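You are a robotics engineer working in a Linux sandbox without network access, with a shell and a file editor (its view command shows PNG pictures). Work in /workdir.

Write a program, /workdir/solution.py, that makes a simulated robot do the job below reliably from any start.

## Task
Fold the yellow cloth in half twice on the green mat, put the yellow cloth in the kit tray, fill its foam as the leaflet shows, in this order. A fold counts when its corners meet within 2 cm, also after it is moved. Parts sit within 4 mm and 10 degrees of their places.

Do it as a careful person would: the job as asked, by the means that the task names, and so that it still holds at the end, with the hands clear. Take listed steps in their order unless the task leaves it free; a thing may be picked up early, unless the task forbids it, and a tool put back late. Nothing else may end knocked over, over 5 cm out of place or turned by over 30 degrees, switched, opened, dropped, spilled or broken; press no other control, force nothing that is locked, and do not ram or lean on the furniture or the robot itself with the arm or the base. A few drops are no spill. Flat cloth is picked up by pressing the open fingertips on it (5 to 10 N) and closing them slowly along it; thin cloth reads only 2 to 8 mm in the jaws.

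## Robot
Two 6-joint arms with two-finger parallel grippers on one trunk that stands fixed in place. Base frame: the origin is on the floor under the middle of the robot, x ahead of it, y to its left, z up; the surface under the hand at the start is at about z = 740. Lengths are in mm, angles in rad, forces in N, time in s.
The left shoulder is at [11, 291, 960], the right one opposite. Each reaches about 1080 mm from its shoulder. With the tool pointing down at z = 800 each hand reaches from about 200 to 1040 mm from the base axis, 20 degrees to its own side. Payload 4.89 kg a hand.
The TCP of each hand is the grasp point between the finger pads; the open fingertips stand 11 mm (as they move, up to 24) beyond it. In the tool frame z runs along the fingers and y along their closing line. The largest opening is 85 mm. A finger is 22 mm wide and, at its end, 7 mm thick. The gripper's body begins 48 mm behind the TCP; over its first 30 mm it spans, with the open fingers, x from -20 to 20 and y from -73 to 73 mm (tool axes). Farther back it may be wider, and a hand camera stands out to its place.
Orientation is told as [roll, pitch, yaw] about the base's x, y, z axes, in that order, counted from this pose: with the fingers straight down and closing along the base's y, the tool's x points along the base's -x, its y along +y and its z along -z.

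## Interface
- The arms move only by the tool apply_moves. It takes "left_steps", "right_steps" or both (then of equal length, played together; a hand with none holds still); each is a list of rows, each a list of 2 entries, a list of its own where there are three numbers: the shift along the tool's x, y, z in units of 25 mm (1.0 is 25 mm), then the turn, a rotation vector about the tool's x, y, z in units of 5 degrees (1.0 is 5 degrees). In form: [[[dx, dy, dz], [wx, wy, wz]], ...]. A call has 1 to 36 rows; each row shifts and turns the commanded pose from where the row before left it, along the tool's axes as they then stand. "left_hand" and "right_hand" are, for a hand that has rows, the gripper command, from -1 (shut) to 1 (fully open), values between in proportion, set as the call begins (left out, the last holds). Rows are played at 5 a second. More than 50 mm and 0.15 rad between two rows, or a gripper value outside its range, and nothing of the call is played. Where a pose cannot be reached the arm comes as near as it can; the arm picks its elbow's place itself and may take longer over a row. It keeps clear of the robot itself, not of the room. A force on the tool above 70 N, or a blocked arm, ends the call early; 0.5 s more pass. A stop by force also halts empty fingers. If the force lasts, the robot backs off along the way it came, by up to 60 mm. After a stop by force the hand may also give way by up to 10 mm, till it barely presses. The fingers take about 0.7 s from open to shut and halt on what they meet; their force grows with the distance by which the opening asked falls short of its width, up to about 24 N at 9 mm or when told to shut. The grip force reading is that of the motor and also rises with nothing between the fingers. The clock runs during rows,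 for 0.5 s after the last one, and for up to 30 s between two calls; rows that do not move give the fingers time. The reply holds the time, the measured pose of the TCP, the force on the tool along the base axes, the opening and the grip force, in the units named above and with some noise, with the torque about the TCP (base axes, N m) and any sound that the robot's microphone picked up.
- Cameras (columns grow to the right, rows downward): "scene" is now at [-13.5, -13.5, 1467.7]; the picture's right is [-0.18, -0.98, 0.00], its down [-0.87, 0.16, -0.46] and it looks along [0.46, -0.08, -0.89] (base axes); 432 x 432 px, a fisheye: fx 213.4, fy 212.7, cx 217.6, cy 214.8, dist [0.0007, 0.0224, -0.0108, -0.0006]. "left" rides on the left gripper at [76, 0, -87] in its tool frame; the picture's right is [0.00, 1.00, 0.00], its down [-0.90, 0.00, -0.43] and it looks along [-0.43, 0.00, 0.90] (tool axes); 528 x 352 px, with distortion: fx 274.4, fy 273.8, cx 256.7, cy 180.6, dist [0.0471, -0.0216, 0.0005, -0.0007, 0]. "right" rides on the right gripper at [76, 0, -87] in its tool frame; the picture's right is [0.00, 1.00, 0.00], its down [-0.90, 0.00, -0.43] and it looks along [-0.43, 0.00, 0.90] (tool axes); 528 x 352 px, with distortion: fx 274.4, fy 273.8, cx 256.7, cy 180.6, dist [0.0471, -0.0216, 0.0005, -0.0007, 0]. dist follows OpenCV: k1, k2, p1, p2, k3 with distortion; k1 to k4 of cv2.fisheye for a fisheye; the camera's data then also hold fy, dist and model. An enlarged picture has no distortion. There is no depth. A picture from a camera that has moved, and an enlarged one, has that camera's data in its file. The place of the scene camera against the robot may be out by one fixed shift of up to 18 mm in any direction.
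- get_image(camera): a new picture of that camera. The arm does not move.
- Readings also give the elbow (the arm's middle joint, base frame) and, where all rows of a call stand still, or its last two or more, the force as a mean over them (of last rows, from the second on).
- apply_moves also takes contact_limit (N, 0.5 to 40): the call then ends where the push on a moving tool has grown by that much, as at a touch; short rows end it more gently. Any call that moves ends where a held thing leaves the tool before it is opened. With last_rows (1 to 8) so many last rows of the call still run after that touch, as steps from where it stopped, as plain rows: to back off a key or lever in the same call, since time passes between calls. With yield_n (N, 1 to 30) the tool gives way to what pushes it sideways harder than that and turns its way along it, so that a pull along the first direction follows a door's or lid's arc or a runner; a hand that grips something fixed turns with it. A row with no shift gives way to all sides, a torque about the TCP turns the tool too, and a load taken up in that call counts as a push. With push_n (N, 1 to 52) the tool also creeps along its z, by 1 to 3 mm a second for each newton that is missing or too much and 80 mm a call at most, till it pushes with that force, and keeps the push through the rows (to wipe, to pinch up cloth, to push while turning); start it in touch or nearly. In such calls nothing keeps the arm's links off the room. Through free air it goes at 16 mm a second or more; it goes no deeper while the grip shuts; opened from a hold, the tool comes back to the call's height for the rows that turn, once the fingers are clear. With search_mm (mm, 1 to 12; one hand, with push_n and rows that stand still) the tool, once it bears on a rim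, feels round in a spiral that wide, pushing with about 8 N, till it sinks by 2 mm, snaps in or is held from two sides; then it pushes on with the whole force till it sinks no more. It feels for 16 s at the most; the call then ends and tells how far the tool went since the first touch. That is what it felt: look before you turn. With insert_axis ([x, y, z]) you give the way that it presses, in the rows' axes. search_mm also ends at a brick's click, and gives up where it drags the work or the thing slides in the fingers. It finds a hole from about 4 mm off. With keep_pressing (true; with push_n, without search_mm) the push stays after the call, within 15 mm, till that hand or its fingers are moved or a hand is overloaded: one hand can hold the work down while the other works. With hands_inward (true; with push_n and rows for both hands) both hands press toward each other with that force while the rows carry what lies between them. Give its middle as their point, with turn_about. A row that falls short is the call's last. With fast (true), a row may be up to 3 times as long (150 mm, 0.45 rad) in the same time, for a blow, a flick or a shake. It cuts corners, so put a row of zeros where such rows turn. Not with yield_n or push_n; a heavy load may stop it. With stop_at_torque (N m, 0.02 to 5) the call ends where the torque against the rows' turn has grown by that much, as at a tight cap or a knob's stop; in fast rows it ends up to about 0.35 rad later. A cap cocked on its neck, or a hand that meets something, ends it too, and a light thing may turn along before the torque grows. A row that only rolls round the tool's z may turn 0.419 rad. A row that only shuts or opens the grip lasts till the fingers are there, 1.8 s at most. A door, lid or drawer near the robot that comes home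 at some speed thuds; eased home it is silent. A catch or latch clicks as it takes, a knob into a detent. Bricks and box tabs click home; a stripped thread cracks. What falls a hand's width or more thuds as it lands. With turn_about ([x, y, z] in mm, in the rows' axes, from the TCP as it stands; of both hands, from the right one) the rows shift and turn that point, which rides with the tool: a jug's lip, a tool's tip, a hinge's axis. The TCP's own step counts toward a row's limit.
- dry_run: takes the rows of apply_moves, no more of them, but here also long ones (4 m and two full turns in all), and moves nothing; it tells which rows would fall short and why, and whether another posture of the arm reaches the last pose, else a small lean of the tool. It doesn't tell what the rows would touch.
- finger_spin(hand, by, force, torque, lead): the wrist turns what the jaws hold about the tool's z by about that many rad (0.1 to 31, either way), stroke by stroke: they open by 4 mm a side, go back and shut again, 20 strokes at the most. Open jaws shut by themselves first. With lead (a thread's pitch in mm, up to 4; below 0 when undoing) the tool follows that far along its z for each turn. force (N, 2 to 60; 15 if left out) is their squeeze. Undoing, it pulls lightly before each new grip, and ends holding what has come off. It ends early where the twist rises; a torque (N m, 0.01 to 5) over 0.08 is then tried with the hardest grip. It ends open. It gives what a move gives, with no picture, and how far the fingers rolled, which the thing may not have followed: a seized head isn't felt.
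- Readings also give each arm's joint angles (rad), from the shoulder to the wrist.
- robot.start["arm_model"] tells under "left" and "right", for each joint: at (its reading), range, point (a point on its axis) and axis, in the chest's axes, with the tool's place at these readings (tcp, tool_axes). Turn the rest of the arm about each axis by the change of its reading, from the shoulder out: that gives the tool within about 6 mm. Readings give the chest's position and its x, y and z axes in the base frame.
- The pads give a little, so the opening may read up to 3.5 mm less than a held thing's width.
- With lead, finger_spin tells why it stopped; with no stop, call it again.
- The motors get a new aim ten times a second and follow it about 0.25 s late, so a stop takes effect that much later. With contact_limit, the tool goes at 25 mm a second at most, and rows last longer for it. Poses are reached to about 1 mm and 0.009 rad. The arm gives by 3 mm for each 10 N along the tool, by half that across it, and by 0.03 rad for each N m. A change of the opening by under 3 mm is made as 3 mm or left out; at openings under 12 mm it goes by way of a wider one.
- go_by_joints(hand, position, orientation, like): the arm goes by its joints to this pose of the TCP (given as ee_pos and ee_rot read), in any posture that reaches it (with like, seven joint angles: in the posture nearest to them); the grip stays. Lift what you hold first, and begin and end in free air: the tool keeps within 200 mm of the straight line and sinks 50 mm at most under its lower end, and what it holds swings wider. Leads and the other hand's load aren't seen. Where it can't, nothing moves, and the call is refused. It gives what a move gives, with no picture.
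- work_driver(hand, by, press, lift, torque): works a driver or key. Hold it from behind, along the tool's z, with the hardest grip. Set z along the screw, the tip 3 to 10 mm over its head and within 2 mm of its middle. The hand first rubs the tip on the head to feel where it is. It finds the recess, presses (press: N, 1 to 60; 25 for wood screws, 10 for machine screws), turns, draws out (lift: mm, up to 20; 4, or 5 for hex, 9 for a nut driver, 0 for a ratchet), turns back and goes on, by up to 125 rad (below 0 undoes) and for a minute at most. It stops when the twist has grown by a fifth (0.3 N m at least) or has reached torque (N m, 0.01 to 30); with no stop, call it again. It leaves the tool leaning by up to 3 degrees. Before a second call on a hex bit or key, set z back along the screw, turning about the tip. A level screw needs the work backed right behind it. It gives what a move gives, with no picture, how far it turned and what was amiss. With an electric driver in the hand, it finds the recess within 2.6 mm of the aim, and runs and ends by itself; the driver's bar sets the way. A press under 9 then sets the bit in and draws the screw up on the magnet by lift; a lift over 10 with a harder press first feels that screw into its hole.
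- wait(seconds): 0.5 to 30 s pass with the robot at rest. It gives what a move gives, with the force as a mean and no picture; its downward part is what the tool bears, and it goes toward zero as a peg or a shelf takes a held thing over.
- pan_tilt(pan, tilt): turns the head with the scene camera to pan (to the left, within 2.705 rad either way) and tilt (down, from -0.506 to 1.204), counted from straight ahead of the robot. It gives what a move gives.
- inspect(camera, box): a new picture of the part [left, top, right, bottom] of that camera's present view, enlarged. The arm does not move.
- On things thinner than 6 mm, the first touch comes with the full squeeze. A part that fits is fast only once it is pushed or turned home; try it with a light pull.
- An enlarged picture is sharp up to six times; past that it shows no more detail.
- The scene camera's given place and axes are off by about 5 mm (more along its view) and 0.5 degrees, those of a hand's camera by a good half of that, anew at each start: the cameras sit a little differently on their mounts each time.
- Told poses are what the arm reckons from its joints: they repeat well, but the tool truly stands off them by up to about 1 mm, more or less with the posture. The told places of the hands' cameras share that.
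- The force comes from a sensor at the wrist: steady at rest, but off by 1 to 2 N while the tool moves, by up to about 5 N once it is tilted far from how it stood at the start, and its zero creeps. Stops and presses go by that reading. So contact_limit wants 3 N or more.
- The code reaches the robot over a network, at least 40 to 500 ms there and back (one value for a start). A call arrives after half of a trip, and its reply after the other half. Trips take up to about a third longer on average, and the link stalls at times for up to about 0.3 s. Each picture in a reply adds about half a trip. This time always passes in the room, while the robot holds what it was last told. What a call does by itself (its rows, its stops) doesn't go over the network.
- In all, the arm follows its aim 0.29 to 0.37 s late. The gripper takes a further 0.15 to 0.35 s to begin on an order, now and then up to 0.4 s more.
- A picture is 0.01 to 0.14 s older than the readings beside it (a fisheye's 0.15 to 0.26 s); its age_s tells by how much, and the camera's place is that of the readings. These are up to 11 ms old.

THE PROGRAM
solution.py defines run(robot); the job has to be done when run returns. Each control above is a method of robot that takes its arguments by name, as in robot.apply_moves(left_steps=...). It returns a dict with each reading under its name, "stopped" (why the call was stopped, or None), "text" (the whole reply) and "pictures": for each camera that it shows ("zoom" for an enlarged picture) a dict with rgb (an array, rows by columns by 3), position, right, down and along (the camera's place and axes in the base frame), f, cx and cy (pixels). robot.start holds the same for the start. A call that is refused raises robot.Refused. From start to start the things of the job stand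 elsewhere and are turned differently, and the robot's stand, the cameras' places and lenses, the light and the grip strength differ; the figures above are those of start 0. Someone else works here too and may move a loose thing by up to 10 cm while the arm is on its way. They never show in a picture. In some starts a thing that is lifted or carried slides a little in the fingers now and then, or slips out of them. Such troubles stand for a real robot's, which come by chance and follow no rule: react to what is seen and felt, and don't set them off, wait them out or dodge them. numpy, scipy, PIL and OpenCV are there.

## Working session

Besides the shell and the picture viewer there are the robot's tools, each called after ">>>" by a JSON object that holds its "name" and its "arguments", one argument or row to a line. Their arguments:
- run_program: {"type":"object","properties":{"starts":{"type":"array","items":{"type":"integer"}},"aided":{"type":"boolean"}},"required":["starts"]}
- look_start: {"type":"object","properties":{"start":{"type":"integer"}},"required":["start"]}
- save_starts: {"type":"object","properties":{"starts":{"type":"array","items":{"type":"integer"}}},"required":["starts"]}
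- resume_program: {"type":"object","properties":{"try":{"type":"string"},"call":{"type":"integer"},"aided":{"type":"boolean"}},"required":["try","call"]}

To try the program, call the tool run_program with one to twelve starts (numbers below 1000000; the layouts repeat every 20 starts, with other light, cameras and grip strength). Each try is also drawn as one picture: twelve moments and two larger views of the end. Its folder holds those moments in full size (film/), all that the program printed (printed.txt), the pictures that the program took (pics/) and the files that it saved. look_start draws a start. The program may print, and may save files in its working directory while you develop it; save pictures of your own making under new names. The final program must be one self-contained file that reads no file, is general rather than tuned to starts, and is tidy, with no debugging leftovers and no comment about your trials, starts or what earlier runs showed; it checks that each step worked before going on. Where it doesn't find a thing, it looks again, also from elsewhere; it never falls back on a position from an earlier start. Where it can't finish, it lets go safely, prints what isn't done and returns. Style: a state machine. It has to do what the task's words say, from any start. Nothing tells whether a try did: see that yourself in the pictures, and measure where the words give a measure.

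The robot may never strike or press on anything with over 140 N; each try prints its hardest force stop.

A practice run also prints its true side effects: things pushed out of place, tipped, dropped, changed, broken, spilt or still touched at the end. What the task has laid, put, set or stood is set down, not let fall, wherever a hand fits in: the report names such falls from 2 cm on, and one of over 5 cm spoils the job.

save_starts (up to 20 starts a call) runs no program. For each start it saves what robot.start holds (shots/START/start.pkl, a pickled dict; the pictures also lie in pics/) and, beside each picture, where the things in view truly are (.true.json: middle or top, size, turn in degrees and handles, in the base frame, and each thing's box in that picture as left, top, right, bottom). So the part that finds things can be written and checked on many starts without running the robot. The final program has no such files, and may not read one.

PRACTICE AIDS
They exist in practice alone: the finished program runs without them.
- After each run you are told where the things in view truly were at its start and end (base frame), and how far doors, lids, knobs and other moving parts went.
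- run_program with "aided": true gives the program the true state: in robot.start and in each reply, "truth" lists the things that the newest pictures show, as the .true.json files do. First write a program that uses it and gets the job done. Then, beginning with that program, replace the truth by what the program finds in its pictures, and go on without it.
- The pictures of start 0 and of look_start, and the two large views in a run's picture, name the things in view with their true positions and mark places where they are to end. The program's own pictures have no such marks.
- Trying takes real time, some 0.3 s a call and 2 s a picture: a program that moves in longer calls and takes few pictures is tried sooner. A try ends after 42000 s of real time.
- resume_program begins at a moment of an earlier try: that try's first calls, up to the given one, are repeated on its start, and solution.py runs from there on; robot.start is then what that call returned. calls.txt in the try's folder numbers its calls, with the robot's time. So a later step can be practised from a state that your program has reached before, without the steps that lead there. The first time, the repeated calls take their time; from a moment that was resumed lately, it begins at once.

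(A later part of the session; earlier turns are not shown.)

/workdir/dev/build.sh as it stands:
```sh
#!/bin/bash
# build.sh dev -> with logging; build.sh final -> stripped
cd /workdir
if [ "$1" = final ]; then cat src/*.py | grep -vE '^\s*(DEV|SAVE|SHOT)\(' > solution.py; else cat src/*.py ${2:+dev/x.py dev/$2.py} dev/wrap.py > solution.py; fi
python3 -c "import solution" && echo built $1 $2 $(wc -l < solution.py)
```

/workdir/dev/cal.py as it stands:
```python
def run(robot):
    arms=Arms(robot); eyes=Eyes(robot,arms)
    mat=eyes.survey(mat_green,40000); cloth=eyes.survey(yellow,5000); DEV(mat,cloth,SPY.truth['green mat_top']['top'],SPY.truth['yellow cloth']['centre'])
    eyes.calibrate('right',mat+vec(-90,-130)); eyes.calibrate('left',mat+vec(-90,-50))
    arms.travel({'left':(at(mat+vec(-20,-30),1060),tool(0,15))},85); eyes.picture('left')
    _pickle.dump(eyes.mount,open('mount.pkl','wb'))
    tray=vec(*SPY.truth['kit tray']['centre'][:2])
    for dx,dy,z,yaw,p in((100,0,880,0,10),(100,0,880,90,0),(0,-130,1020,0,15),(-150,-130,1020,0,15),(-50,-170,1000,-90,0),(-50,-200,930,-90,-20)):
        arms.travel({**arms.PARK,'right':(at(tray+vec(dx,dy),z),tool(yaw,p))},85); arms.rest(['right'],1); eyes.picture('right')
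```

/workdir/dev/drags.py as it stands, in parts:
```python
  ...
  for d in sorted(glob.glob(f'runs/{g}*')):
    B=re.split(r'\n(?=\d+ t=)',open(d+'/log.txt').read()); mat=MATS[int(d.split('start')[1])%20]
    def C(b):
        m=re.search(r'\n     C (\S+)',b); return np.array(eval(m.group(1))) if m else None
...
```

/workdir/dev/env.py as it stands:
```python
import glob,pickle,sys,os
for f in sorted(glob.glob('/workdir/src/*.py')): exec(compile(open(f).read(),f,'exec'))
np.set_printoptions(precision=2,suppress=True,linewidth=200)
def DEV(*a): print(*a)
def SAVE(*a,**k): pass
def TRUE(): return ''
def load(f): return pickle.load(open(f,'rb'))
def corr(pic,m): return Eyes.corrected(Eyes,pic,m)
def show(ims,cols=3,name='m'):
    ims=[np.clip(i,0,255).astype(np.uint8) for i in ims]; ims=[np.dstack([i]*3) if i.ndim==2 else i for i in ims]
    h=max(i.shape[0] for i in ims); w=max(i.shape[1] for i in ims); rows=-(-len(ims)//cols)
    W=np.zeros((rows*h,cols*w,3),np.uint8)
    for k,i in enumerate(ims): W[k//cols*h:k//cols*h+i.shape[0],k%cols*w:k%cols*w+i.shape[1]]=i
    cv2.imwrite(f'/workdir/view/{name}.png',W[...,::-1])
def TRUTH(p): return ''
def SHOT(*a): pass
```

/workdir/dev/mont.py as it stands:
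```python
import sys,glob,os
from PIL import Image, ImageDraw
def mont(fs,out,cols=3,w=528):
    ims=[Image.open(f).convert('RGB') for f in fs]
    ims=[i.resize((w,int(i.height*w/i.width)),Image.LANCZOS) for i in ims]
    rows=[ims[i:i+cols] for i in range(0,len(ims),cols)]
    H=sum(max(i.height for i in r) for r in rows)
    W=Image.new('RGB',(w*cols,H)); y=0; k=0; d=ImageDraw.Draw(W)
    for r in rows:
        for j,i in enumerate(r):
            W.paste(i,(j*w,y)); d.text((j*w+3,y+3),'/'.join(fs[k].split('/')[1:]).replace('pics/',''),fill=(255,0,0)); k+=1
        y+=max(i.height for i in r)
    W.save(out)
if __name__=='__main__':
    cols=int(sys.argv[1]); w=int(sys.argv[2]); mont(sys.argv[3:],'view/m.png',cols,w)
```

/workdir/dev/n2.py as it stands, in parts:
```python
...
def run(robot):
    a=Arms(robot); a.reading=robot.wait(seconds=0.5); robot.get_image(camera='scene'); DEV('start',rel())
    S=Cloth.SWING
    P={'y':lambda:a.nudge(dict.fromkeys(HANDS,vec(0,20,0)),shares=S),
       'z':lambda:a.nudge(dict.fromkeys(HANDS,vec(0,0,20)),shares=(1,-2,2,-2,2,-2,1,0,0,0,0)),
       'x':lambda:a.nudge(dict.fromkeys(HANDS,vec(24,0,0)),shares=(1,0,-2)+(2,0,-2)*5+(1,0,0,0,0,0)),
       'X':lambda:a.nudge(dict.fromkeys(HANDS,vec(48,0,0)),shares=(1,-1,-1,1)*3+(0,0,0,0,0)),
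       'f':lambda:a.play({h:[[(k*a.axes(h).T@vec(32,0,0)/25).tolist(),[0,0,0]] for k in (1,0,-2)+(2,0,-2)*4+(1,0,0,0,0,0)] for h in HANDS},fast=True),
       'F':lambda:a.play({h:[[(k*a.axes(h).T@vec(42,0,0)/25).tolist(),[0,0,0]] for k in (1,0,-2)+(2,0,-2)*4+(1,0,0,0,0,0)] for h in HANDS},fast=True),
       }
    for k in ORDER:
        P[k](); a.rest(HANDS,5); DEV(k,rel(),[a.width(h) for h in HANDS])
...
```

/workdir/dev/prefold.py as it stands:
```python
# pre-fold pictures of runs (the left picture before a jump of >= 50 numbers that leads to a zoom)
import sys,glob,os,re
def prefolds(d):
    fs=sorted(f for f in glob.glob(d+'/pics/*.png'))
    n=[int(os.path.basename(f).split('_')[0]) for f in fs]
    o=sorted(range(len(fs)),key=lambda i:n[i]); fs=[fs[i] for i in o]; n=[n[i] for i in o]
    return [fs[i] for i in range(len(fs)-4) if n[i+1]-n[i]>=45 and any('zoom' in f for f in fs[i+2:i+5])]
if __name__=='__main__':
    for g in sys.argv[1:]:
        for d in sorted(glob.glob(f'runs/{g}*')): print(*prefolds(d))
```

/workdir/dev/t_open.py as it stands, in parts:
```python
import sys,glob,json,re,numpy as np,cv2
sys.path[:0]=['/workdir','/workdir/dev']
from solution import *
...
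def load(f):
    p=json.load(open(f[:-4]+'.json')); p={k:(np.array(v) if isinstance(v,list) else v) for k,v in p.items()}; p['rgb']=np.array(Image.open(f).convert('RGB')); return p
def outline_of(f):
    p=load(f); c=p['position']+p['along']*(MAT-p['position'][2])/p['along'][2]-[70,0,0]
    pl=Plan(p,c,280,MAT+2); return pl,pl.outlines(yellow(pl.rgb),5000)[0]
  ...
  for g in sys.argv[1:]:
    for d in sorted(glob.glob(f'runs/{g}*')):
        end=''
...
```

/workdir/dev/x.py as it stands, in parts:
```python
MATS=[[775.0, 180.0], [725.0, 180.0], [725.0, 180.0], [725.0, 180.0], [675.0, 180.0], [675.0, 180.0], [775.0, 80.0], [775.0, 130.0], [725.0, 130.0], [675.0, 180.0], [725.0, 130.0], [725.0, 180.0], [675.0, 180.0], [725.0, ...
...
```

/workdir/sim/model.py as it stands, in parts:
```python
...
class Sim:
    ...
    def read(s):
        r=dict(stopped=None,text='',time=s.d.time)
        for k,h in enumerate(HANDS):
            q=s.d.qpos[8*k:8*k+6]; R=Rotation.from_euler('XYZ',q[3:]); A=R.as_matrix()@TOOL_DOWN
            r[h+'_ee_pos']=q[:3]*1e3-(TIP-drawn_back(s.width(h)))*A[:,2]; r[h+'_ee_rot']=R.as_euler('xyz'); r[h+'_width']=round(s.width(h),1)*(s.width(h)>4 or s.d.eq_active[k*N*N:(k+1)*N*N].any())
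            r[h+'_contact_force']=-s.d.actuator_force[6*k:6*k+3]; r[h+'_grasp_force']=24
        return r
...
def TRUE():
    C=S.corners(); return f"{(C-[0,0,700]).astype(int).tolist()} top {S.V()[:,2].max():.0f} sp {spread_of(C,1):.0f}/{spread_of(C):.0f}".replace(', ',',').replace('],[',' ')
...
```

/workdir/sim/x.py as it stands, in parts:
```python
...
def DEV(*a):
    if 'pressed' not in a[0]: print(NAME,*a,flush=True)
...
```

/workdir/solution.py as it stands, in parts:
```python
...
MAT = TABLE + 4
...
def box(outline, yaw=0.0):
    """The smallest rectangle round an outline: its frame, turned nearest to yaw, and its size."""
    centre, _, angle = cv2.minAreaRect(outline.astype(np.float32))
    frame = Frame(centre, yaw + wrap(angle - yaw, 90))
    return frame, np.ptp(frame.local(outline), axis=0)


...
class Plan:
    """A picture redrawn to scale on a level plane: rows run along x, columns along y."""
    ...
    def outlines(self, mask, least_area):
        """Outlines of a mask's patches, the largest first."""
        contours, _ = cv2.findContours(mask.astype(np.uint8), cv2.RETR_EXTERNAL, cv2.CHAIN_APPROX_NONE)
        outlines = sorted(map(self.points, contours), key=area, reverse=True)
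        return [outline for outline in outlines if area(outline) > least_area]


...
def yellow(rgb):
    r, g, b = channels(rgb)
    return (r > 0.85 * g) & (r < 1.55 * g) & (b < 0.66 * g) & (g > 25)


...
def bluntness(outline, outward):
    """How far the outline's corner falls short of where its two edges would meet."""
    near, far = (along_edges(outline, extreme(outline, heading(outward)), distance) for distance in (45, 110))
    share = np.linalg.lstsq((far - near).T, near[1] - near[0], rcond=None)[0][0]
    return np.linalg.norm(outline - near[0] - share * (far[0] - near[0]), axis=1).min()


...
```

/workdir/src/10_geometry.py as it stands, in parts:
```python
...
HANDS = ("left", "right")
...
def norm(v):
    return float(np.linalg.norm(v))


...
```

>>> {"name": "run_program", "arguments": {
  "starts": [120,121,122,123,124,125,126,127,128,129]
}}

```text
start 120: the program ran to its end; ended at 759 s after 368 calls; force stops 0; side effects: none; picture: runs/188_start120/film.png
truly, at the start (base frame, mm): yellow cloth middle [771.0, 245.0, 759.0], its own corners [[745.0, 285.0, 748.0], [690.0, 237.0, 745.0], [881.0, 188.0, 745.0], [884.0, 318.0, 745.0]], 31% lying open; green mat top [775.0, 180.0, 744.0], turned 90.0 degrees; kit tray top [680.0, -190.0, 744.0], turned -90.0 degrees; blue spray bottle middle [791.0, -335.0, 789.0], turned -42.0 degrees; red primer bottle middle [868.0, -366.0, 774.0], turned -27.0 degrees; green wax tube middle [481.0, -212.0, 780.0], turned 6.0 degrees; pocket squeegee middle [609.0, -345.0, 789.0], turned -90.0 degrees; felt block middle [708.0, -438.0, 770.0], turned 129.0 degrees; kit tray middle [730.0, -190.0, 755.0], turned -90.0 degrees
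truly, at the end (base frame, mm): yellow cloth middle [677.0, -191.0, 748.0], its own corners [[747.0, -126.0, 745.0], [748.0, -124.0, 748.0], [745.0, -120.0, 747.0], [745.0, -119.0, 745.0]], 26% lying open; green mat top [775.0, 180.0, 744.0], turned 90.0 degrees; kit tray top [681.0, -190.0, 744.0], turned -90.0 degrees; blue spray bottle middle [852.0, -127.0, 793.0], turned -41.0 degrees; red primer bottle middle [854.0, -189.0, 778.0], turned -86.0 degrees; green wax tube middle [854.0, -249.0, 784.0], turned -23.0 degrees; pocket squeegee middle [800.0, -140.0, 789.0], turned -90.0 degrees; felt block middle [804.0, -239.0, 774.0], turned -90.0 degrees; kit tray middle [731.0, -190.0, 755.0], turned -90.0 degrees; wax tin middle [530.0, 735.0, 748.0], turned -100.0 degrees; red pack middle [435.0, 745.0, 748.0], turned -87.0 degrees; brush middle [630.0, 745.0, 749.0], turned -96.0 degrees
The kit is packed.

start 121: the program ran to its end; ended at 749 s after 365 calls; force stops 0; side effects: none; picture: runs/188_start121/film.png
truly, at the start (base frame, mm): yellow cloth middle [739.0, 270.0, 762.0], its own corners [[701.0, 306.0, 745.0], [654.0, 248.0, 745.0], [836.0, 222.0, 745.0], [853.0, 340.0, 745.0]], 34% lying open; green mat top [725.0, 180.0, 744.0], turned 90.0 degrees; kit tray top [630.0, -190.0, 744.0], turned -90.0 degrees; blue spray bottle middle [658.0, -406.0, 789.0], turned -98.0 degrees; red primer bottle middle [781.0, -449.0, 774.0], turned 80.0 degrees; green wax tube middle [827.0, -351.0, 780.0], turned 20.0 degrees; pocket squeegee middle [559.0, -345.0, 789.0], turned -90.0 degrees; felt block middle [478.0, -296.0, 770.0], turned 130.0 degrees; kit tray middle [680.0, -190.0, 755.0], turned -90.0 degrees; cleaning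 kit leaflet middle [984.0, -285.0, 873.0], turned -90.0 degrees
truly, at the end (base frame, mm): yellow cloth middle [626.0, -193.0, 748.0], its own corners [[696.0, -126.0, 745.0], [699.0, -125.0, 747.0], [695.0, -121.0, 747.0], [694.0, -123.0, 746.0]], 26% lying open; green mat top [725.0, 180.0, 744.0], turned 90.0 degrees; kit tray top [630.0, -190.0, 744.0], turned -90.0 degrees; blue spray bottle middle [803.0, -128.0, 793.0], turned -83.0 degrees; red primer bottle middle [802.0, -189.0, 778.0], turned -24.0 degrees; green wax tube middle [802.0, -249.0, 784.0], turned -11.0 degrees; pocket squeegee middle [750.0, -140.0, 789.0], turned -90.0 degrees; felt block middle [751.0, -239.0, 774.0], turned 90.0 degrees; kit tray middle [680.0, -190.0, 755.0], turned -90.0 degrees; wax tin middle [480.0, 735.0, 748.0], turned -100.0 degrees; brush middle [580.0, 745.0, 749.0], turned -96.0 degrees
The kit is packed.

start 122: the program ran to its end; ended at 874 s after 464 calls; force stops 0; side effects: none; picture: runs/188_start122/film.png
truly, at the start (base frame, mm): yellow cloth middle [789.0, 172.0, 758.0], its own corners [[770.0, 223.0, 749.0], [709.0, 186.0, 745.0], [861.0, 69.0, 745.0], [906.0, 220.0, 746.0]], 37% lying open; green mat top [725.0, 180.0, 744.0], turned 90.0 degrees; kit tray top [630.0, -190.0, 744.0], turned -90.0 degrees; blue spray bottle middle [625.0, -346.0, 789.0], turned 179.0 degrees; red primer bottle middle [770.0, -385.0, 774.0], turned 57.0 degrees; green wax tube middle [443.0, -239.0, 780.0], turned 16.0 degrees; pocket squeegee middle [559.0, -345.0, 789.0], turned -90.0 degrees; felt block middle [677.0, -472.0, 770.0], turned -126.0 degrees; kit tray middle [680.0, -190.0, 755.0], turned -90.0 degrees
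truly, at the end (base frame, mm): yellow cloth middle [623.0, -194.0, 749.0], its own corners [[694.0, -130.0, 745.0], [698.0, -128.0, 756.0], [696.0, -124.0, 755.0], [681.0, -137.0, 753.0]], 26% lying open; green mat top [725.0, 180.0, 744.0], turned 90.0 degrees; kit tray top [630.0, -190.0, 744.0], turned -90.0 degrees; blue spray bottle middle [801.0, -127.0, 793.0], turned 177.0 degrees; red primer bottle middle [802.0, -190.0, 778.0], turned -2.0 degrees; green wax tube middle [802.0, -249.0, 784.0], turned -14.0 degrees; pocket squeegee middle [755.0, -140.0, 789.0], turned -90.0 degrees; felt block middle [752.0, -239.0, 774.0], turned -90.0 degrees; kit tray middle [680.0, -190.0, 755.0], turned -90.0 degrees; wax tin middle [480.0, 735.0, 748.0], turned -100.0 degrees; brush middle [580.0, 745.0, 749.0], turned -96.0 degrees
The kit is packed.

start 123: the program ran to its end; ended at 780 s after 419 calls; force stops 0; side effects: none; picture: runs/188_start123/film.png
truly, at the start (base frame, mm): yellow cloth middle [759.0, 264.0, 759.0], its own corners [[721.0, 332.0, 761.0], [681.0, 264.0, 745.0], [849.0, 171.0, 746.0], [891.0, 317.0, 745.0]], 32% lying open; green mat top [725.0, 180.0, 744.0], turned 90.0 degrees; kit tray top [630.0, -190.0, 744.0], turned -90.0 degrees; blue spray bottle middle [647.0, -431.0, 789.0], turned -131.0 degrees; red primer bottle middle [664.0, -379.0, 774.0], turned -6.0 degrees; green wax tube middle [808.0, -374.0, 780.0], turned 58.0 degrees; pocket squeegee middle [559.0, -345.0, 789.0], turned -90.0 degrees; felt block middle [470.0, -422.0, 770.0], turned -134.0 degrees; kit tray middle [680.0, -190.0, 755.0], turned -90.0 degrees
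truly, at the end (base frame, mm): yellow cloth middle [626.0, -192.0, 748.0], its own corners [[696.0, -131.0, 745.0], [697.0, -123.0, 747.0], [694.0, -120.0, 746.0], [690.0, -120.0, 745.0]], 26% lying open; green mat top [725.0, 180.0, 744.0], turned 90.0 degrees; kit tray top [630.0, -190.0, 744.0], turned -90.0 degrees; blue spray bottle middle [802.0, -127.0, 793.0], turned -178.0 degrees; red primer bottle middle [802.0, -191.0, 778.0], turned -68.0 degrees; green wax tube middle [802.0, -250.0, 784.0], turned 88.0 degrees; pocket squeegee middle [751.0, -141.0, 789.0], turned 90.0 degrees; felt block middle [752.0, -239.0, 774.0], turned -91.0 degrees; kit tray middle [680.0, -190.0, 755.0], turned -90.0 degrees; wax tin middle [480.0, 735.0, 748.0], turned -100.0 degrees; brush middle [580.0, 745.0, 749.0], turned -96.0 degrees
The kit is packed.

start 124: the program ran to its end; ended at 1339 s after 670 calls; force stops 0; side effects: none; picture: runs/188_start124/film.png
truly, at the start (base frame, mm): yellow cloth middle [736.0, 213.0, 761.0], its own corners [[699.0, 258.0, 745.0], [664.0, 195.0, 745.0], [850.0, 217.0, 745.0], [798.0, 339.0, 745.0]], 30% lying open; green mat top [675.0, 180.0, 744.0], turned 90.0 degrees; kit tray top [580.0, -190.0, 744.0], turned -90.0 degrees; blue spray bottle middle [733.0, -427.0, 789.0], turned -82.0 degrees; red primer bottle middle [760.0, -358.0, 774.0], turned 19.0 degrees; green wax tube middle [562.0, -344.0, 780.0], turned -133.0 degrees; pocket squeegee middle [509.0, -345.0, 789.0], turned -90.0 degrees; felt block middle [659.0, -347.0, 770.0], turned -109.0 degrees; kit tray middle [630.0, -190.0, 755.0], turned -90.0 degrees
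truly, at the end (base frame, mm): yellow cloth middle [576.0, -190.0, 749.0], its own corners [[649.0, -128.0, 746.0], [645.0, -119.0, 747.0], [642.0, -113.0, 746.0], [646.0, -125.0, 746.0]], 27% lying open; green mat top [675.0, 180.0, 744.0], turned 90.0 degrees; kit tray top [580.0, -190.0, 744.0], turned -90.0 degrees; blue spray bottle middle [752.0, -126.0, 793.0], turned -127.0 degrees; red primer bottle middle [752.0, -189.0, 778.0], turned -40.0 degrees; green wax tube middle [753.0, -250.0, 784.0], turned -163.0 degrees; pocket squeegee middle [704.0, -140.0, 789.0], turned -90.0 degrees; felt block middle [702.0, -238.0, 774.0], turned -90.0 degrees; kit tray middle [630.0, -190.0, 755.0], turned -90.0 degrees; cleaning kit leaflet middle [911.0, -305.0, 873.0], turned -86.0 degrees; brush middle [530.0, 745.0, 749.0], turned -96.0 degrees; wax tin middle [430.0, 735.0, 748.0], turned -100.0 degrees
The kit is packed.

start 125: the program ran to its end; ended at 690 s after 349 calls; force stops 0; side effects: none; picture: runs/188_start125/film.png
truly, at the start (base frame, mm): yellow cloth middle [641.0, 194.0, 760.0], its own corners [[595.0, 226.0, 758.0], [568.0, 159.0, 745.0], [759.0, 144.0, 745.0], [742.0, 298.0, 747.0]], 32% lying open; green mat top [675.0, 180.0, 744.0], turned 90.0 degrees; kit tray top [580.0, -190.0, 744.0], turned -90.0 degrees; blue spray bottle middle [681.0, -410.0, 789.0], turned -118.0 degrees; red primer bottle middle [617.0, -355.0, 774.0], turned 105.0 degrees; green wax tube middle [765.0, -371.0, 780.0], turned 141.0 degrees; pocket squeegee middle [509.0, -345.0, 789.0], turned -90.0 degrees; felt block middle [577.0, -460.0, 770.0], turned -22.0 degrees; kit tray middle [630.0, -190.0, 755.0], turned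 -90.0 degrees
truly, at the end (base frame, mm): yellow cloth middle [578.0, -190.0, 748.0], its own corners [[647.0, -122.0, 745.0], [645.0, -119.0, 747.0], [642.0, -115.0, 746.0], [643.0, -117.0, 745.0]], 25% lying open; green mat top [675.0, 180.0, 744.0], turned 90.0 degrees; kit tray top [580.0, -190.0, 744.0], turned -90.0 degrees; blue spray bottle middle [752.0, -127.0, 793.0], turned -150.0 degrees; red primer bottle middle [753.0, -190.0, 778.0], turned 44.0 degrees; green wax tube middle [752.0, -250.0, 784.0], turned 111.0 degrees; pocket squeegee middle [704.0, -142.0, 789.0], turned -90.0 degrees; felt block middle [702.0, -239.0, 774.0], turned 90.0 degrees; kit tray middle [630.0, -190.0, 755.0], turned -90.0 degrees; cleaning kit leaflet middle [919.0, -301.0, 873.0], turned -91.0 degrees; brush middle [530.0, 745.0, 749.0], turned -96.0 degrees; wax tin middle [430.0, 735.0, 748.0], turned -100.0 degrees
The kit is packed.

start 126: the program ran to its end; ended at 960 s after 413 calls; force stops 0; side effects: none; picture: runs/188_start126/film.png
truly, at the start (base frame, mm): yellow cloth middle [854.0, 152.0, 758.0], its own corners [[821.0, 198.0, 749.0], [773.0, 145.0, 745.0], [957.0, 91.0, 745.0], [954.0, 240.0, 747.0]], 35% lying open; green mat top [775.0, 80.0, 744.0], turned 90.0 degrees; kit tray top [680.0, -290.0, 744.0], turned -90.0 degrees; blue spray bottle middle [806.0, -470.0, 789.0], turned -100.0 degrees; green wax tube middle [722.0, -473.0, 780.0], turned -132.0 degrees; pocket squeegee middle [609.0, -445.0, 789.0], turned -90.0 degrees
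truly, at the end (base frame, mm): yellow cloth middle [675.0, -292.0, 748.0], its own corners [[746.0, -228.0, 745.0], [746.0, -224.0, 748.0], [744.0, -220.0, 747.0], [743.0, -222.0, 745.0]], 27% lying open; green mat top [775.0, 80.0, 744.0], turned 90.0 degrees; kit tray top [680.0, -290.0, 744.0], turned -90.0 degrees; blue spray bottle middle [852.0, -227.0, 793.0], turned -99.0 degrees; green wax tube middle [852.0, -349.0, 784.0], turned -162.0 degrees; pocket squeegee middle [805.0, -240.0, 789.0], turned -90.0 degrees; felt block middle [801.0, -339.0, 774.0], turned -90.0 degrees; wax tin middle [530.0, 635.0, 748.0], turned -100.0 degrees; kit tray middle [730.0, -290.0, 755.0], turned -90.0 degrees; red pack middle [435.0, 645.0, 748.0], turned -87.0 degrees; brush middle [630.0, 645.0, 749.0], turned -96.0 degrees; mailer right inner wall middle [490.0, 746.0, 741.0], turned to 0.0 degrees (shut 90.0, open 0.0)
truly, parts that move: mailer right inner wall turns from 90 (shut) to 0 (open) degrees: 0 at the start, 0 to 0 on the way, 0 at the end
The kit is packed.

start 127: the program ran to its end; ended at 734 s after 381 calls; force stops 0; side effects: none; picture: runs/188_start127/film.png
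truly, at the start (base frame, mm): yellow cloth middle [765.0, 146.0, 757.0], its own corners [[730.0, 194.0, 753.0], [685.0, 139.0, 745.0], [878.0, 97.0, 745.0], [870.0, 256.0, 746.0]], 40% lying open; green mat top [775.0, 130.0, 744.0], turned 90.0 degrees; kit tray top [680.0, -240.0, 744.0], turned -90.0 degrees; blue spray bottle middle [670.0, -499.0, 789.0], turned -94.0 degrees; red primer bottle middle [824.0, -427.0, 774.0], turned 78.0 degrees; green wax tube middle [504.0, -442.0, 780.0], turned 160.0 degrees; pocket squeegee middle [609.0, -395.0, 789.0], turned -90.0 degrees; felt block middle [756.0, -433.0, 770.0], turned 24.0 degrees
truly, at the end (base frame, mm): yellow cloth middle [676.0, -241.0, 748.0], its own corners [[742.0, -174.0, 745.0], [739.0, -179.0, 750.0], [746.0, -168.0, 747.0], [741.0, -170.0, 746.0]], 26% lying open; green mat top [775.0, 130.0, 744.0], turned 90.0 degrees; kit tray top [680.0, -240.0, 744.0], turned -90.0 degrees; blue spray bottle middle [852.0, -177.0, 793.0], turned -49.0 degrees; red primer bottle middle [851.0, -240.0, 778.0], turned 19.0 degrees; green wax tube middle [853.0, -299.0, 784.0], turned 130.0 degrees; pocket squeegee middle [804.0, -190.0, 789.0], turned 90.0 degrees; felt block middle [801.0, -289.0, 774.0], turned 90.0 degrees; kit tray middle [730.0, -240.0, 755.0], turned -90.0 degrees; wax tin middle [530.0, 685.0, 748.0], turned -100.0 degrees; red pack middle [435.0, 695.0, 748.0], turned -87.0 degrees; brush middle [630.0, 695.0, 749.0], turned -96.0 degrees
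The kit is packed.

start 128: the program ran to its end; ended at 899 s after 433 calls; force stops 0; side effects: none; picture: runs/188_start128/film.png
truly, at the start (base frame, mm): yellow cloth middle [698.0, 249.0, 759.0], its own corners [[672.0, 286.0, 745.0], [611.0, 239.0, 745.0], [788.0, 169.0, 745.0], [808.0, 328.0, 745.0]], 37% lying open; green mat top [725.0, 130.0, 744.0], turned 90.0 degrees; kit tray top [630.0, -240.0, 744.0], turned -90.0 degrees; blue spray bottle middle [697.0, -439.0, 789.0], turned -10.0 degrees; red primer bottle middle [773.0, -457.0, 774.0], turned -23.0 degrees; green wax tube middle [704.0, -530.0, 780.0], turned -162.0 degrees; pocket squeegee middle [559.0, -395.0, 789.0], turned -90.0 degrees; felt block middle [632.0, -402.0, 770.0], turned 83.0 degrees; kit tray middle [680.0, -240.0, 755.0], turned -90.0 degrees; cleaning kit leaflet middle [973.0, -351.0, 873.0], turned -91.0 degrees
truly, at the end (base frame, mm): yellow cloth middle [626.0, -246.0, 749.0], its own corners [[696.0, -181.0, 745.0], [699.0, -177.0, 752.0], [696.0, -175.0, 751.0], [695.0, -178.0, 746.0]], 26% lying open; green mat top [725.0, 130.0, 744.0], turned 90.0 degrees; kit tray top [630.0, -240.0, 744.0], turned -90.0 degrees; blue spray bottle middle [802.0, -178.0, 793.0], turned -10.0 degrees; red primer bottle middle [802.0, -240.0, 778.0], turned -83.0 degrees; green wax tube middle [801.0, -301.0, 784.0], turned -71.0 degrees; pocket squeegee middle [754.0, -192.0, 789.0], turned 90.0 degrees; felt block middle [753.0, -288.0, 774.0], turned 90.0 degrees; kit tray middle [680.0, -240.0, 755.0], turned -90.0 degrees; wax tin middle [480.0, 685.0, 748.0], turned -100.0 degrees; brush middle [580.0, 695.0, 749.0], turned -96.0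 degrees; red pack middle [385.0, 695.0, 748.0], turned -87.0 degrees
The kit is packed.

start 129: the program ran to its end; ended at 875 s after 459 calls; force stops 1, the hardest at 78 N; side effects: none; picture: runs/188_start129/film.png
truly, at the start (base frame, mm): yellow cloth middle [674.0, 271.0, 758.0], its own corners [[657.0, 314.0, 748.0], [591.0, 285.0, 745.0], [753.0, 163.0, 745.0], [802.0, 311.0, 745.0]], 33% lying open; green mat top [675.0, 180.0, 744.0], turned 90.0 degrees; kit tray top [580.0, -190.0, 744.0], turned -90.0 degrees; blue spray bottle middle [605.0, -358.0, 789.0], turned -51.0 degrees; red primer bottle middle [350.0, -285.0, 774.0], turned 3.0 degrees; green wax tube middle [674.0, -349.0, 780.0], turned 54.0 degrees; pocket squeegee middle [509.0, -345.0, 789.0], turned -90.0 degrees; felt block middle [663.0, -451.0, 770.0], turned -61.0 degrees; cleaning kit leaflet middle [897.0, -355.0, 873.0], turned -91.0 degrees; kit tray middle [630.0, -190.0, 755.0], turned -90.0 degrees
truly, at the end (base frame, mm): yellow cloth middle [576.0, -187.0, 748.0], its own corners [[645.0, -120.0, 745.0], [643.0, -115.0, 748.0], [640.0, -113.0, 747.0], [643.0, -113.0, 745.0]], 27% lying open; green mat top [675.0, 180.0, 744.0], turned 90.0 degrees; kit tray top [580.0, -190.0, 744.0], turned -90.0 degrees; blue spray bottle middle [752.0, -127.0, 793.0], turned -51.0 degrees; red primer bottle middle [752.0, -189.0, 778.0], turned -56.0 degrees; green wax tube middle [752.0, -250.0, 784.0], turned 24.0 degrees; pocket squeegee middle [705.0, -140.0, 789.0], turned -90.0 degrees; felt block middle [702.0, -239.0, 774.0], turned -89.0 degrees; kit tray middle [630.0, -190.0, 755.0], turned -90.0 degrees; cleaning kit leaflet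 middle [897.0, -355.0, 873.0], turned -91.0 degrees; brush middle [530.0, 745.0, 749.0], turned -96.0 degrees; wax tin middle [430.0, 735.0, 748.0], turned -100.0 degrees
shake_out: stopped in row 1 (left hand): the force on the tool passed its limit at 78 N (the readings are from after the stop); the commanded pose is now the measured one
The kit is packed.
```

```bash
cd /workdir; grep -n -B2 -A12 "^PARTS" src/*.py | cut -c1-190; grep -h -o -E "squeegee[^A-Z]*T\[[^]]*\] [-0-9.]* [0-9.]*" runs/158*/res.txt | tail -5; python3 - <<'EOF'
import glob,pickle,os
for d in sorted(glob.glob('runs/15[38]_*')):
    f=sorted(glob.glob(d+'/p[0-9]*.pkl'),key=lambda f:int(os.path.basename(f)[1:-4]))[-1]; t=pickle.load(open(f,'rb'))['truth']
    s=t['pocket squeegee']; k=t['kit tray_top']['top']; print([a-b for a,b in zip(s['centre'],k)],s['tilt'],end='; ')
print(s)
EOF
```

```text
src/45_shapes.py-55-
src/45_shapes.py-56-# In the leaflet's order.
src/45_shapes.py:57:PARTS = (Part("blue spray bottle", (32, 32, 98), 141, 0.35, 42, (122.4, 62.6), (35, 35)),
src/45_shapes.py-58-         Part("red primer bottle", (22, 22, 68), 0, 0.20, 30, (122.4, 0.5), (25, 25)),
src/45_shapes.py-59-         Part("green wax tube", (27, 27, 80), -133, 0.22, 36, (122.4, -60.0), (31, 31)),
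src/45_shapes.py-60-         Part("pocket squeegee", (2, 58, 90), -56, 0.70, 26, (72.0, 49.3), (7, 63)),
src/45_shapes.py-61-         Part("felt block", (18, 50, 60), -75, 0.08, 18, (72.4, -48.5), (23, 55)))
src/45_shapes.py-62-
src/45_shapes.py-63-
src/45_shapes.py-64-def chroma(rgb):
src/45_shapes.py-65-    r, g, b = np.log(np.array(channels(rgb)) + 8)
src/45_shapes.py-66-    return np.stack([r - g, b - g], -1)
src/45_shapes.py-67-
src/45_shapes.py-68-
src/45_shapes.py-69-class View:
squeegee 0.68 T[700, -191, 789] -90 1
squeegee 0.75 T[703, -191, 789] -90 1
squeegee 0.83 [ 561.  -345.5  789. ] [-0.08, -0.0, 1.0] T[559, -345, 789] -90 2
squeegee 0.66 T[750, -141, 789] 90 3
squeegee 0.66 T[750, -141, 789] 90 3
[119.0, 48.0, 45.0] 4; [121.0, 49.0, 45.0] 0; [121.0, 47.0, 45.0] 0; [120.0, 49.0, 45.0] 1; [124.0, 49.0, 45.0] 2; [124.0, 50.0, 45.0] 3; [120.0, 50.0, 45.0] 4; [124.0, 48.0, 45.0] 1; [121.0, 49.0, 45.0] 0; [121.0, 48.0, 45.0] 0; [119.0, 48.0, 45.0] 6; [125.0, 50.0, 45.0] 5; [124.0, 41.0, 45.0] 0; [121.0, 49.0, 45.0] 1; [121.0, 49.0, 45.0] 0; [121.0, 50.0, 45.0] 0; [122.0, 49.0, 45.0] 0; [122.0, 49.0, 45.0] 0; [124.0, 49.0, 45.0] 4; [120.0, 49.0, 45.0] 4; [123.0, 49.0, 45.0] 0; [124.0, 50.0, 45.0] 2; [123.0, 49.0, 45.0] 1; [120.0, 49.0, 45.0] 3; {'name': 'pocket squeegee', 'centre': [750.0, -141.0, 789.0], 'size': [58.0, 2.0, 90.0], 'yaw': 90.0, 'tilt': 3, 'foot_top_z': [744.0, 834.0]}
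```

```bash
cd /workdir && sed -n '/    def insert/,/    def put_in/p' src/50_kit.py | head -75; grep -n -i -E "stop|force" runs/188_start129/calls.txt | head -3
```

```text
    def insert(self, grasp):
        """Lower the held part into its hole, feeling round if it comes down on the rim; tells whether it went in."""
        hand, tip, axes, _ = grasp
        under_rim = tip[2] + FOAM - MAT - 5
        for x, y in ((0, 0), (2.5, 0), (-2.5, 0), (0, 2), (0, -2), (5, 0), (-5, 0), (0, 5), (0, -5), (7.5, 0), (-7.5, 0)):
            goal = tip + x * np.cross(axes[:, 1], UP) + y * axes[:, 1]
            if x or y:
                self.arms.follow([{hand: (at(point, self.arms.tip(hand)[2] + 5), axes)} for point in (self.arms.tip(hand), goal)], speed=30)
            self.feel_toward(hand, goal - 3 * UP)
            DEV("down", x, y, self.arms.tip(hand) - tip)
            if self.arms.tip(hand)[2] < under_rim:
                return True
            under_rim = max(under_rim, self.arms.tip(hand)[2] - 15)
        return False

    def let_go(self, hand):
        self.arms.rest([hand], 1, np.clip(self.arms.width(hand) + 9, 13, FULL_OPEN))
        tip, axes = self.arms.tip(hand) - 50 * self.arms.axes(hand)[:, 2], self.arms.axes(hand)
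        self.arms.follow([{hand: (point, axes)} for point in (tip, at(tip, max(tip[2], HOVER)))], speed=120)

    def deliver(self, part, pick, put):
        """Take the held part to its hole; one that does not go in is put back."""
        self.carry(part, pick, put)
        if not self.insert(put):
            self.carry(part, put, pick)
            self.insert(pick)

    def move_standing(self, part):
        pick, put = self.plan_standing(part)
        DEV("move", [self.arms.body.numbers(*g[:3]).round() for g in (pick, put)], pick.width)
        self.way(part, pick, put)
        try:
            off = self.take(part, pick)
            self.deliver(part, *(grasp._replace(tip=grasp.tip + grasp.axes @ off) for grasp in (pick, put)))
        finally:
            self.let_go("right")

    def lay_on_mat(self, part):
        """Bring a fallen part to where both hands reach it."""
        pick, pitch = self.plan_lying(part)
        put = pick._replace(tip=at(self.aside, MAT), axes=tool(90 * np.sign(-pick.axes[1, 0]), pitch))
        DEV("move aside", self.arms.body.numbers(*pick[:3]).round(), pick.width, pitch)
        self.way(part, pick, put)
        try:
            self.take(part, pick)
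            self.carry(part, pick, put)
            self.feel_toward("right", put.tip - 6 * UP)
            self.places[part] = self.places[part]._replace(centre=put.tip)
        finally:
            self.let_go("right")

    def turn_up(self, part):
        """The left hand lifts a lying part and offers its top to the right hand."""
        centre, axes = self.places[part]
        to_top = axes[:, 2] if part.is_round else -np.sign(axes[1, 2]) * axes[:, 2]
        pick = Grasp("left", centre + (part.neck - self.HANDS_APART) * to_top, tool(bearing(to_top)), part.size[1])
        middle, giving, taking = at(self.aside, HOVER), tool(-90, -45), leaned(tool(), heading(-90), 45)
        self.arms.travel(self.arms.PARK)
        try:
            off = self.take(part, pick)
            self.arms.shift(["left"], 40 * UP, speed=60)
            self.arms.follow([{"left": (middle + giving @ off, giving)}])
            self.check_hold(part, pick)
            self.places[part] = self.places[part]._replace(axes=np.eye(3))
            try:
                self.take(part, Grasp("right", middle - self.HANDS_APART * taking[:, 2], taking, part.size[0]))
            except StepFailed:
                self.let_go("right")
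                self.arms.travel({**self.arms.PARK, "left": (pick.tip + 40 * UP, pick.axes)})
                self.feel_toward("left", pick.tip - 8 * UP)
                raise
        finally:
            self.let_go("left")

    def move_lying(self, part):
```

```bash
cd /workdir && awk '{printf "%s:%.1f%s ", $1, $2-p, ($4=="apply_moves"?"":"["$4"]"); p=$2}' runs/188_start129/calls.txt | cut -d' ' -f40-200 | sed 's/get_image/I/g'; echo; ls runs/188_start129/pics/*.png | awk -F/ '{split($NF,a,"_"); if (a[1]+0>40 && a[1]+0<200) printf "%s ", $NF}'
```

```text
40:2.8 41:1.0 42:0.2[I] 43:1.7 44:0.9 45:0.2[I] 46:4.9 47:1.2 48:1.6 49:1.4 50:1.3 51:1.4 52:1.3 53:1.4 54:1.8 55:1.7 56:6.2 57:1.3 58:1.6 59:1.4 60:3.4 61:4.2 62:4.4 63:2.0 64:2.2 65:4.3 66:1.0 67:0.2[I] 68:3.1 69:1.1 70:1.4 71:1.3 72:1.4 73:1.4 74:1.4 75:3.1 76:1.4 77:3.0 78:0.9 79:0.2[I] 80:3.9 81:1.2 82:1.5 83:1.4 84:1.3 85:1.4 86:1.4 87:1.3 88:3.0 89:1.4 90:4.2 91:0.9 92:0.2[I] 93:3.7 94:1.2 95:1.5 96:1.4 97:1.4 98:1.4 99:1.3 100:1.4 101:1.3 102:1.4 103:1.8 104:2.0 105:1.7 106:2.0 107:1.9 108:2.0 109:1.1 110:1.6 111:1.4 112:1.3 113:1.4 114:1.3 115:1.4 116:1.4 117:1.7 118:2.0 119:1.7 120:1.1 121:2.8 122:1.8 123:3.8 124:0.9 125:0.2[I] 126:3.7 127:1.1 128:1.6 129:1.4 130:1.3 131:1.4 132:1.3 133:1.4 134:1.3 135:1.4 136:2.4 137:1.3 138:2.4 139:1.3 140:3.2 141:1.6 142:4.4 143:2.2 144:2.2 145:4.4 146:0.9 147:0.2[I] 148:1.1 149:0.9 150:0.2[I] 151:4.3 152:1.1 153:1.6 154:1.4 155:1.4 156:1.3 157:1.4 158:1.3 159:1.4 160:1.9 161:1.4 162:1.7 163:1.8 164:6.2 165:1.4 166:1.5 167:5.8 168:2.8 169:1.5 170:4.4 171:1.9 172:2.2 173:4.4 174:0.9 175:0.2[I] 176:3.0 177:1.2 178:1.4 179:1.4 180:1.3 181:1.4 182:1.4 183:1.3 184:1.4 185:3.2 186:1.4 187:3.1 188:1.0 189:0.2[I] 190:1.2 191:1.0 192:0.2[I] 193:5.3 194:1.2 195:1.5 196:1.4 197:1.4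 198:1.3 199:1.4 200:1.7

043_scene.png 046_right.png 050_left.png 053_left.png 082_left.png 096_left.png 112_left.png 150_left.png 175_left.png 178_left.png 
```

```bash
cd /workdir && cat > dev/n3.py <<'EOF'
def run(robot):
    r=robot._r.start
    for h in HANDS: DEV(h,r[h+'_ee_pos'],np.degrees(r[h+'_ee_rot']),r[h+'_contact_force'],r[h+'_width'],r[h+'_grasp_force'])
    DEV(r['stopped']); robot.get_image(camera='left'); robot.get_image(camera='right'); DEV(TRUE())
EOF
bash dev/build.sh dev n3; python3 dev/mont.py 3 500 runs/188_start129/pics/{096,112,150}_left.png
```

```text
built dev n3 1745
```

>>> {"name": "resume_program", "arguments": {
  "try": "188_start129",
  "call": 120,
  "aided": true
}}

```text
start 129: the program ran to its end; ended at 205 s after 2 calls; force stops 1, the hardest at 78 N; side effects: microfibre is still touched; picture: runs/189_start129/film.png
truly, at the start (base frame, mm): yellow cloth middle [674.0, 271.0, 758.0], its own corners [[657.0, 314.0, 748.0], [591.0, 285.0, 745.0], [753.0, 163.0, 745.0], [802.0, 311.0, 745.0]], 33% lying open; green mat top [675.0, 180.0, 744.0], turned 90.0 degrees; kit tray top [580.0, -190.0, 744.0], turned -90.0 degrees; blue spray bottle middle [605.0, -358.0, 789.0], turned -51.0 degrees; red primer bottle middle [350.0, -285.0, 774.0], turned 3.0 degrees; green wax tube middle [674.0, -349.0, 780.0], turned 54.0 degrees; pocket squeegee middle [509.0, -345.0, 789.0], turned -90.0 degrees; felt block middle [663.0, -451.0, 770.0], turned -61.0 degrees; cleaning kit leaflet middle [897.0, -355.0, 873.0], turned -91.0 degrees; kit tray middle [630.0, -190.0, 755.0], turned -90.0 degrees
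truly, at the end (base frame, mm): yellow cloth middle [616.0, 169.0, 747.0], its own corners [[453.0, 277.0, 744.0], [545.0, 12.0, 745.0], [775.0, 57.0, 764.0], [712.0, 344.0, 745.0]], 88% lying open; green mat top [675.0, 180.0, 744.0], turned 90.0 degrees; kit tray top [580.0, -190.0, 744.0], turned -90.0 degrees; red primer bottle middle [350.0, -285.0, 774.0], turned 3.0 degrees; kit tray middle [630.0, -190.0, 755.0], turned -90.0 degrees
```

View /workdir/view/m.png

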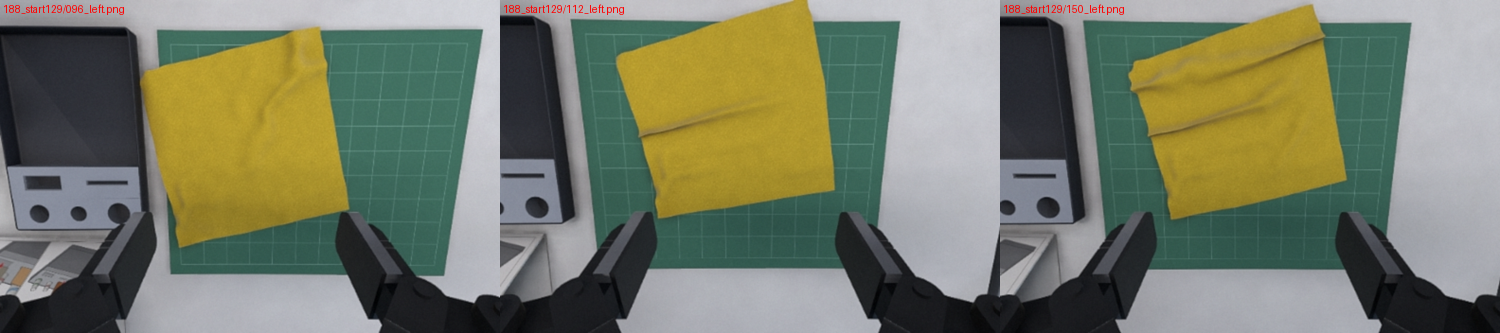

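```bash
cd /workdir && cat runs/189_start129/res.txt | cut -c1-200; grep -n "^MAT\|^TABLE\|^CLOTH\|^TIP" src/*.py; grep -l "passed its limit" runs/1[5-8]*/log.txt | while read f; do echo -n "$f: "; grep -B4 "passed its limit" $f | grep -oE "^[0-9]+ t=\S+ r=\S+ \S+|at [0-9]+ N" | awk '{printf "%s ", $NF=="N"?$2:$4}'; echo; done | cut -c1-200 | tail -12
```

```text
0 left [497.6, 282.2, 770.7] [  0.    0.1 -71.4] [1.0, 0.1, 1.5] 2.5 39.9
0 right [570.0, 21.8, 771.9] [ 0.   0.2 98.4] [-1.0, -0.5, 1.1] 1.9 39.8
0 stopped in row 1 (left hand): the force on the tool passed its limit at 78 N (the readings are from after the stop); the commanded pose is now the measured one
2 [[453,277,744],[545,12,745],[775,57,764],[712,344,745]] top 764 sp 390
src/10_geometry.py:20:TIP = 24.0              # shut fingertips beyond the TCP
src/10_geometry.py:26:TABLE = 740.0
src/10_geometry.py:27:MAT = TABLE + 4
src/10_geometry.py:29:CLOTH = 300.0           # side of the open cloth
runs/152_start0/log.txt: spread>smooth>drag 94 
runs/152_start13/log.txt: spread>smooth>drag 94 
runs/152_start4/log.txt: spread>smooth>drag 93 spread>smooth>drag 86 spread>smooth>drag 83 
runs/152_start5/log.txt: spread>smooth>drag 99 spread>smooth>drag 108 spread>smooth>drag 92 spread>smooth>drag 101 spread>smooth>drag 92 pinch>close>tighten 86 86 
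runs/189_start129/log.txt: 78 
```

```bash
cd /workdir && python3 - <<'EOF'
import glob,re,pickle,numpy as np
t=pickle.load(open('runs/187_start29/p'+sorted(f[-7:] for f in glob.glob('runs/187_start29/p[0-9]*.pkl'))[-1],'rb'))['truth']; print(t['green mat_top'])
exec(open('dev/x.py').readline())
R=[]
for d in sorted(glob.glob('runs/1[5-8][0-9]_*')):
    if int(d[5:8]) not in (153,158,176,179,182,187): continue
    m=MATS[int(d.split('start')[1])%20]; L=re.split(r'\n(?=\d+ t=)',open(d+'/log.txt').read())
    for i,b in enumerate(L):
        if 'shake_out>pinch>nudge' in b.split('\n')[0]:
            j=i
            while 'travel' not in L[j].split('\n')[0]: j-=1
            k=i
            while '##   take' not in L[k]: k+=1
            take=eval(re.search(r'take (\{.*?\})',L[k])[1])
            for h,p,r in re.findall(r'\n     ([lr]) \[(.*?)\] \[(.*?)\]',b):
                p=eval(p); F=[np.linalg.norm(eval(x)) for bb in L[j:i+1] for x in re.findall(r'\n     '+h+r' .*? F(\[.*?\])',bb)]
                R.append((round(min(195-abs(p[0]-m[0]),230-abs(p[1]-m[1]))),d[5:].replace('start',''),h,round(p[0]-m[0]),round(p[1]-m[1]),round(max(F)),take['left' if h=='l' else 'right'][0]))
print(len(R),sum(r[-1]<.8 for r in R))
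for r in sorted(R)[:26]: print(*r,end=' | ')
EOF
```

```text
{'name': 'green mat', 'top': [675.0, 180.0, 744.0], 'size': [480.0, 400.0], 'yaw': 90.0}
290 8
-79 187_106 l -274 111 4 2.4 | -20 158_48 l -215 66 5 3.6 | -16 179_62 l -211 109 7 1.9 | -16 179_62 l -211 110 6 0.0 | 0 158_40 l -195 61 5 2.3 | 3 187_106 r -192 -144 7 2.4 | 7 187_102 l -188 114 5 2.4 | 8 158_40 r 46 -222 4 2.3 | 8 179_68 l -187 117 6 2.3 | 9 182_62 r -64 -221 5 2.4 | 10 158_48 r -79 -220 6 2.4 | 10 176_27 r -185 -199 6 7.1 | 11 158_54 l -184 111 11 2.4 | 12 182_54 r 167 -218 5 4.4 | 13 179_22 l -182 147 7 3.6 | 15 182_96 r -61 -215 5 2.3 | 19 158_40 r 53 -211 4 4.4 | 21 179_69 l -174 161 6 3.0 | 21 187_104 r -6 -209 4 1.9 | 22 179_69 l -173 152 10 2.2 | 22 179_69 r 0 -208 6 3.7 | 23 158_48 r 92 -207 5 2.4 | 23 187_101 r -49 -207 5 2.5 | 24 179_69 l -171 121 4 2.2 | 24 179_69 r 0 -206 6 10.0 | 25 158_54 r -27 -205 5 2.4 | 
```

```bash
cd /workdir; cat > dev/t_tuck2.py <<'EOF'
import sys,glob,os,numpy as np
sys.path[:0]=['/workdir','/workdir/dev']
import solution; from solution import *
from t_open import load
from prefold import prefolds
for g in sys.argv[1:]:
  for d in sorted(glob.glob(f'runs/{g}*')):
    for f in prefolds(d):
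        p=load(f); c=p['position']+p['along']*(MAT-p['position'][2])/p['along'][2]-[60,0,0]
        pl=Plan(p,c,290,MAT+2); o=pl.outlines(yellow(pl.rgb),5000)[0]; fr,_=box(o)
        print(d[5:].replace('start',''),os.path.basename(f)[:-9],*[round(bluntness(o,fr.yaw+k)) for k in (135,225,315,45)],end=' | ')
EOF
python3 dev/t_tuck2.py 177 180 188; z() { ls runs/$1/pics/*zoom*.png; }; python3 dev/mont.py 4 390 $(python3 -c "
import sys; sys.path[:0]=['dev']
from prefold import prefolds
print(*prefolds('runs/188_start122'))") $(z 188_start122 | head -7)
```

```text
177_60 244 5 7 4 3 | 177_61 124 4 6 1 3 | 177_62 362 2 1 7 8 | 177_63 214 3 7 3 4 | 177_64 172 3 5 3 2 | 177_65 183 7 4 4 5 | 177_66 196 6 9 5 4 | 177_67 121 4 6 1 3 | 177_68 115 3 4 0 4 | 177_69 102 6 6 5 3 | 177_69 478 5 5 0 2 | 180_109 117 2 4 4 3 | 180_89 100 4 6 3 3 | 180_90 100 6 6 6 6 | 180_91 239 2 9 5 6 | 180_92 116 2 4 1 5 | 180_93 183 8 5 1 8 | 180_94 192 5 4 1 6 | 180_95 116 1 6 2 0 | 180_96 117 2 3 8 4 | 180_96 390 6 5 8 3 | 180_97 119 3 5 1 4 | 180_97 313 8 7 3 4 | 180_97 940 6 5 2 2 | 180_98 202 5 5 3 4 | 180_99 187 7 7 5 4 | 188_120 125 5 7 2 1 | 188_121 126 3 7 0 5 | 188_122 234 3 6 4 8 | 188_123 184 7 5 4 5 | 188_124 454 5 6 5 5 | 188_125 110 3 6 1 6 | 188_126 185 5 6 3 3 | 188_127 127 0 7 3 3 | 188_128 197 5 2 2 7 | 188_129 225 5 5 2 4 | 
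```

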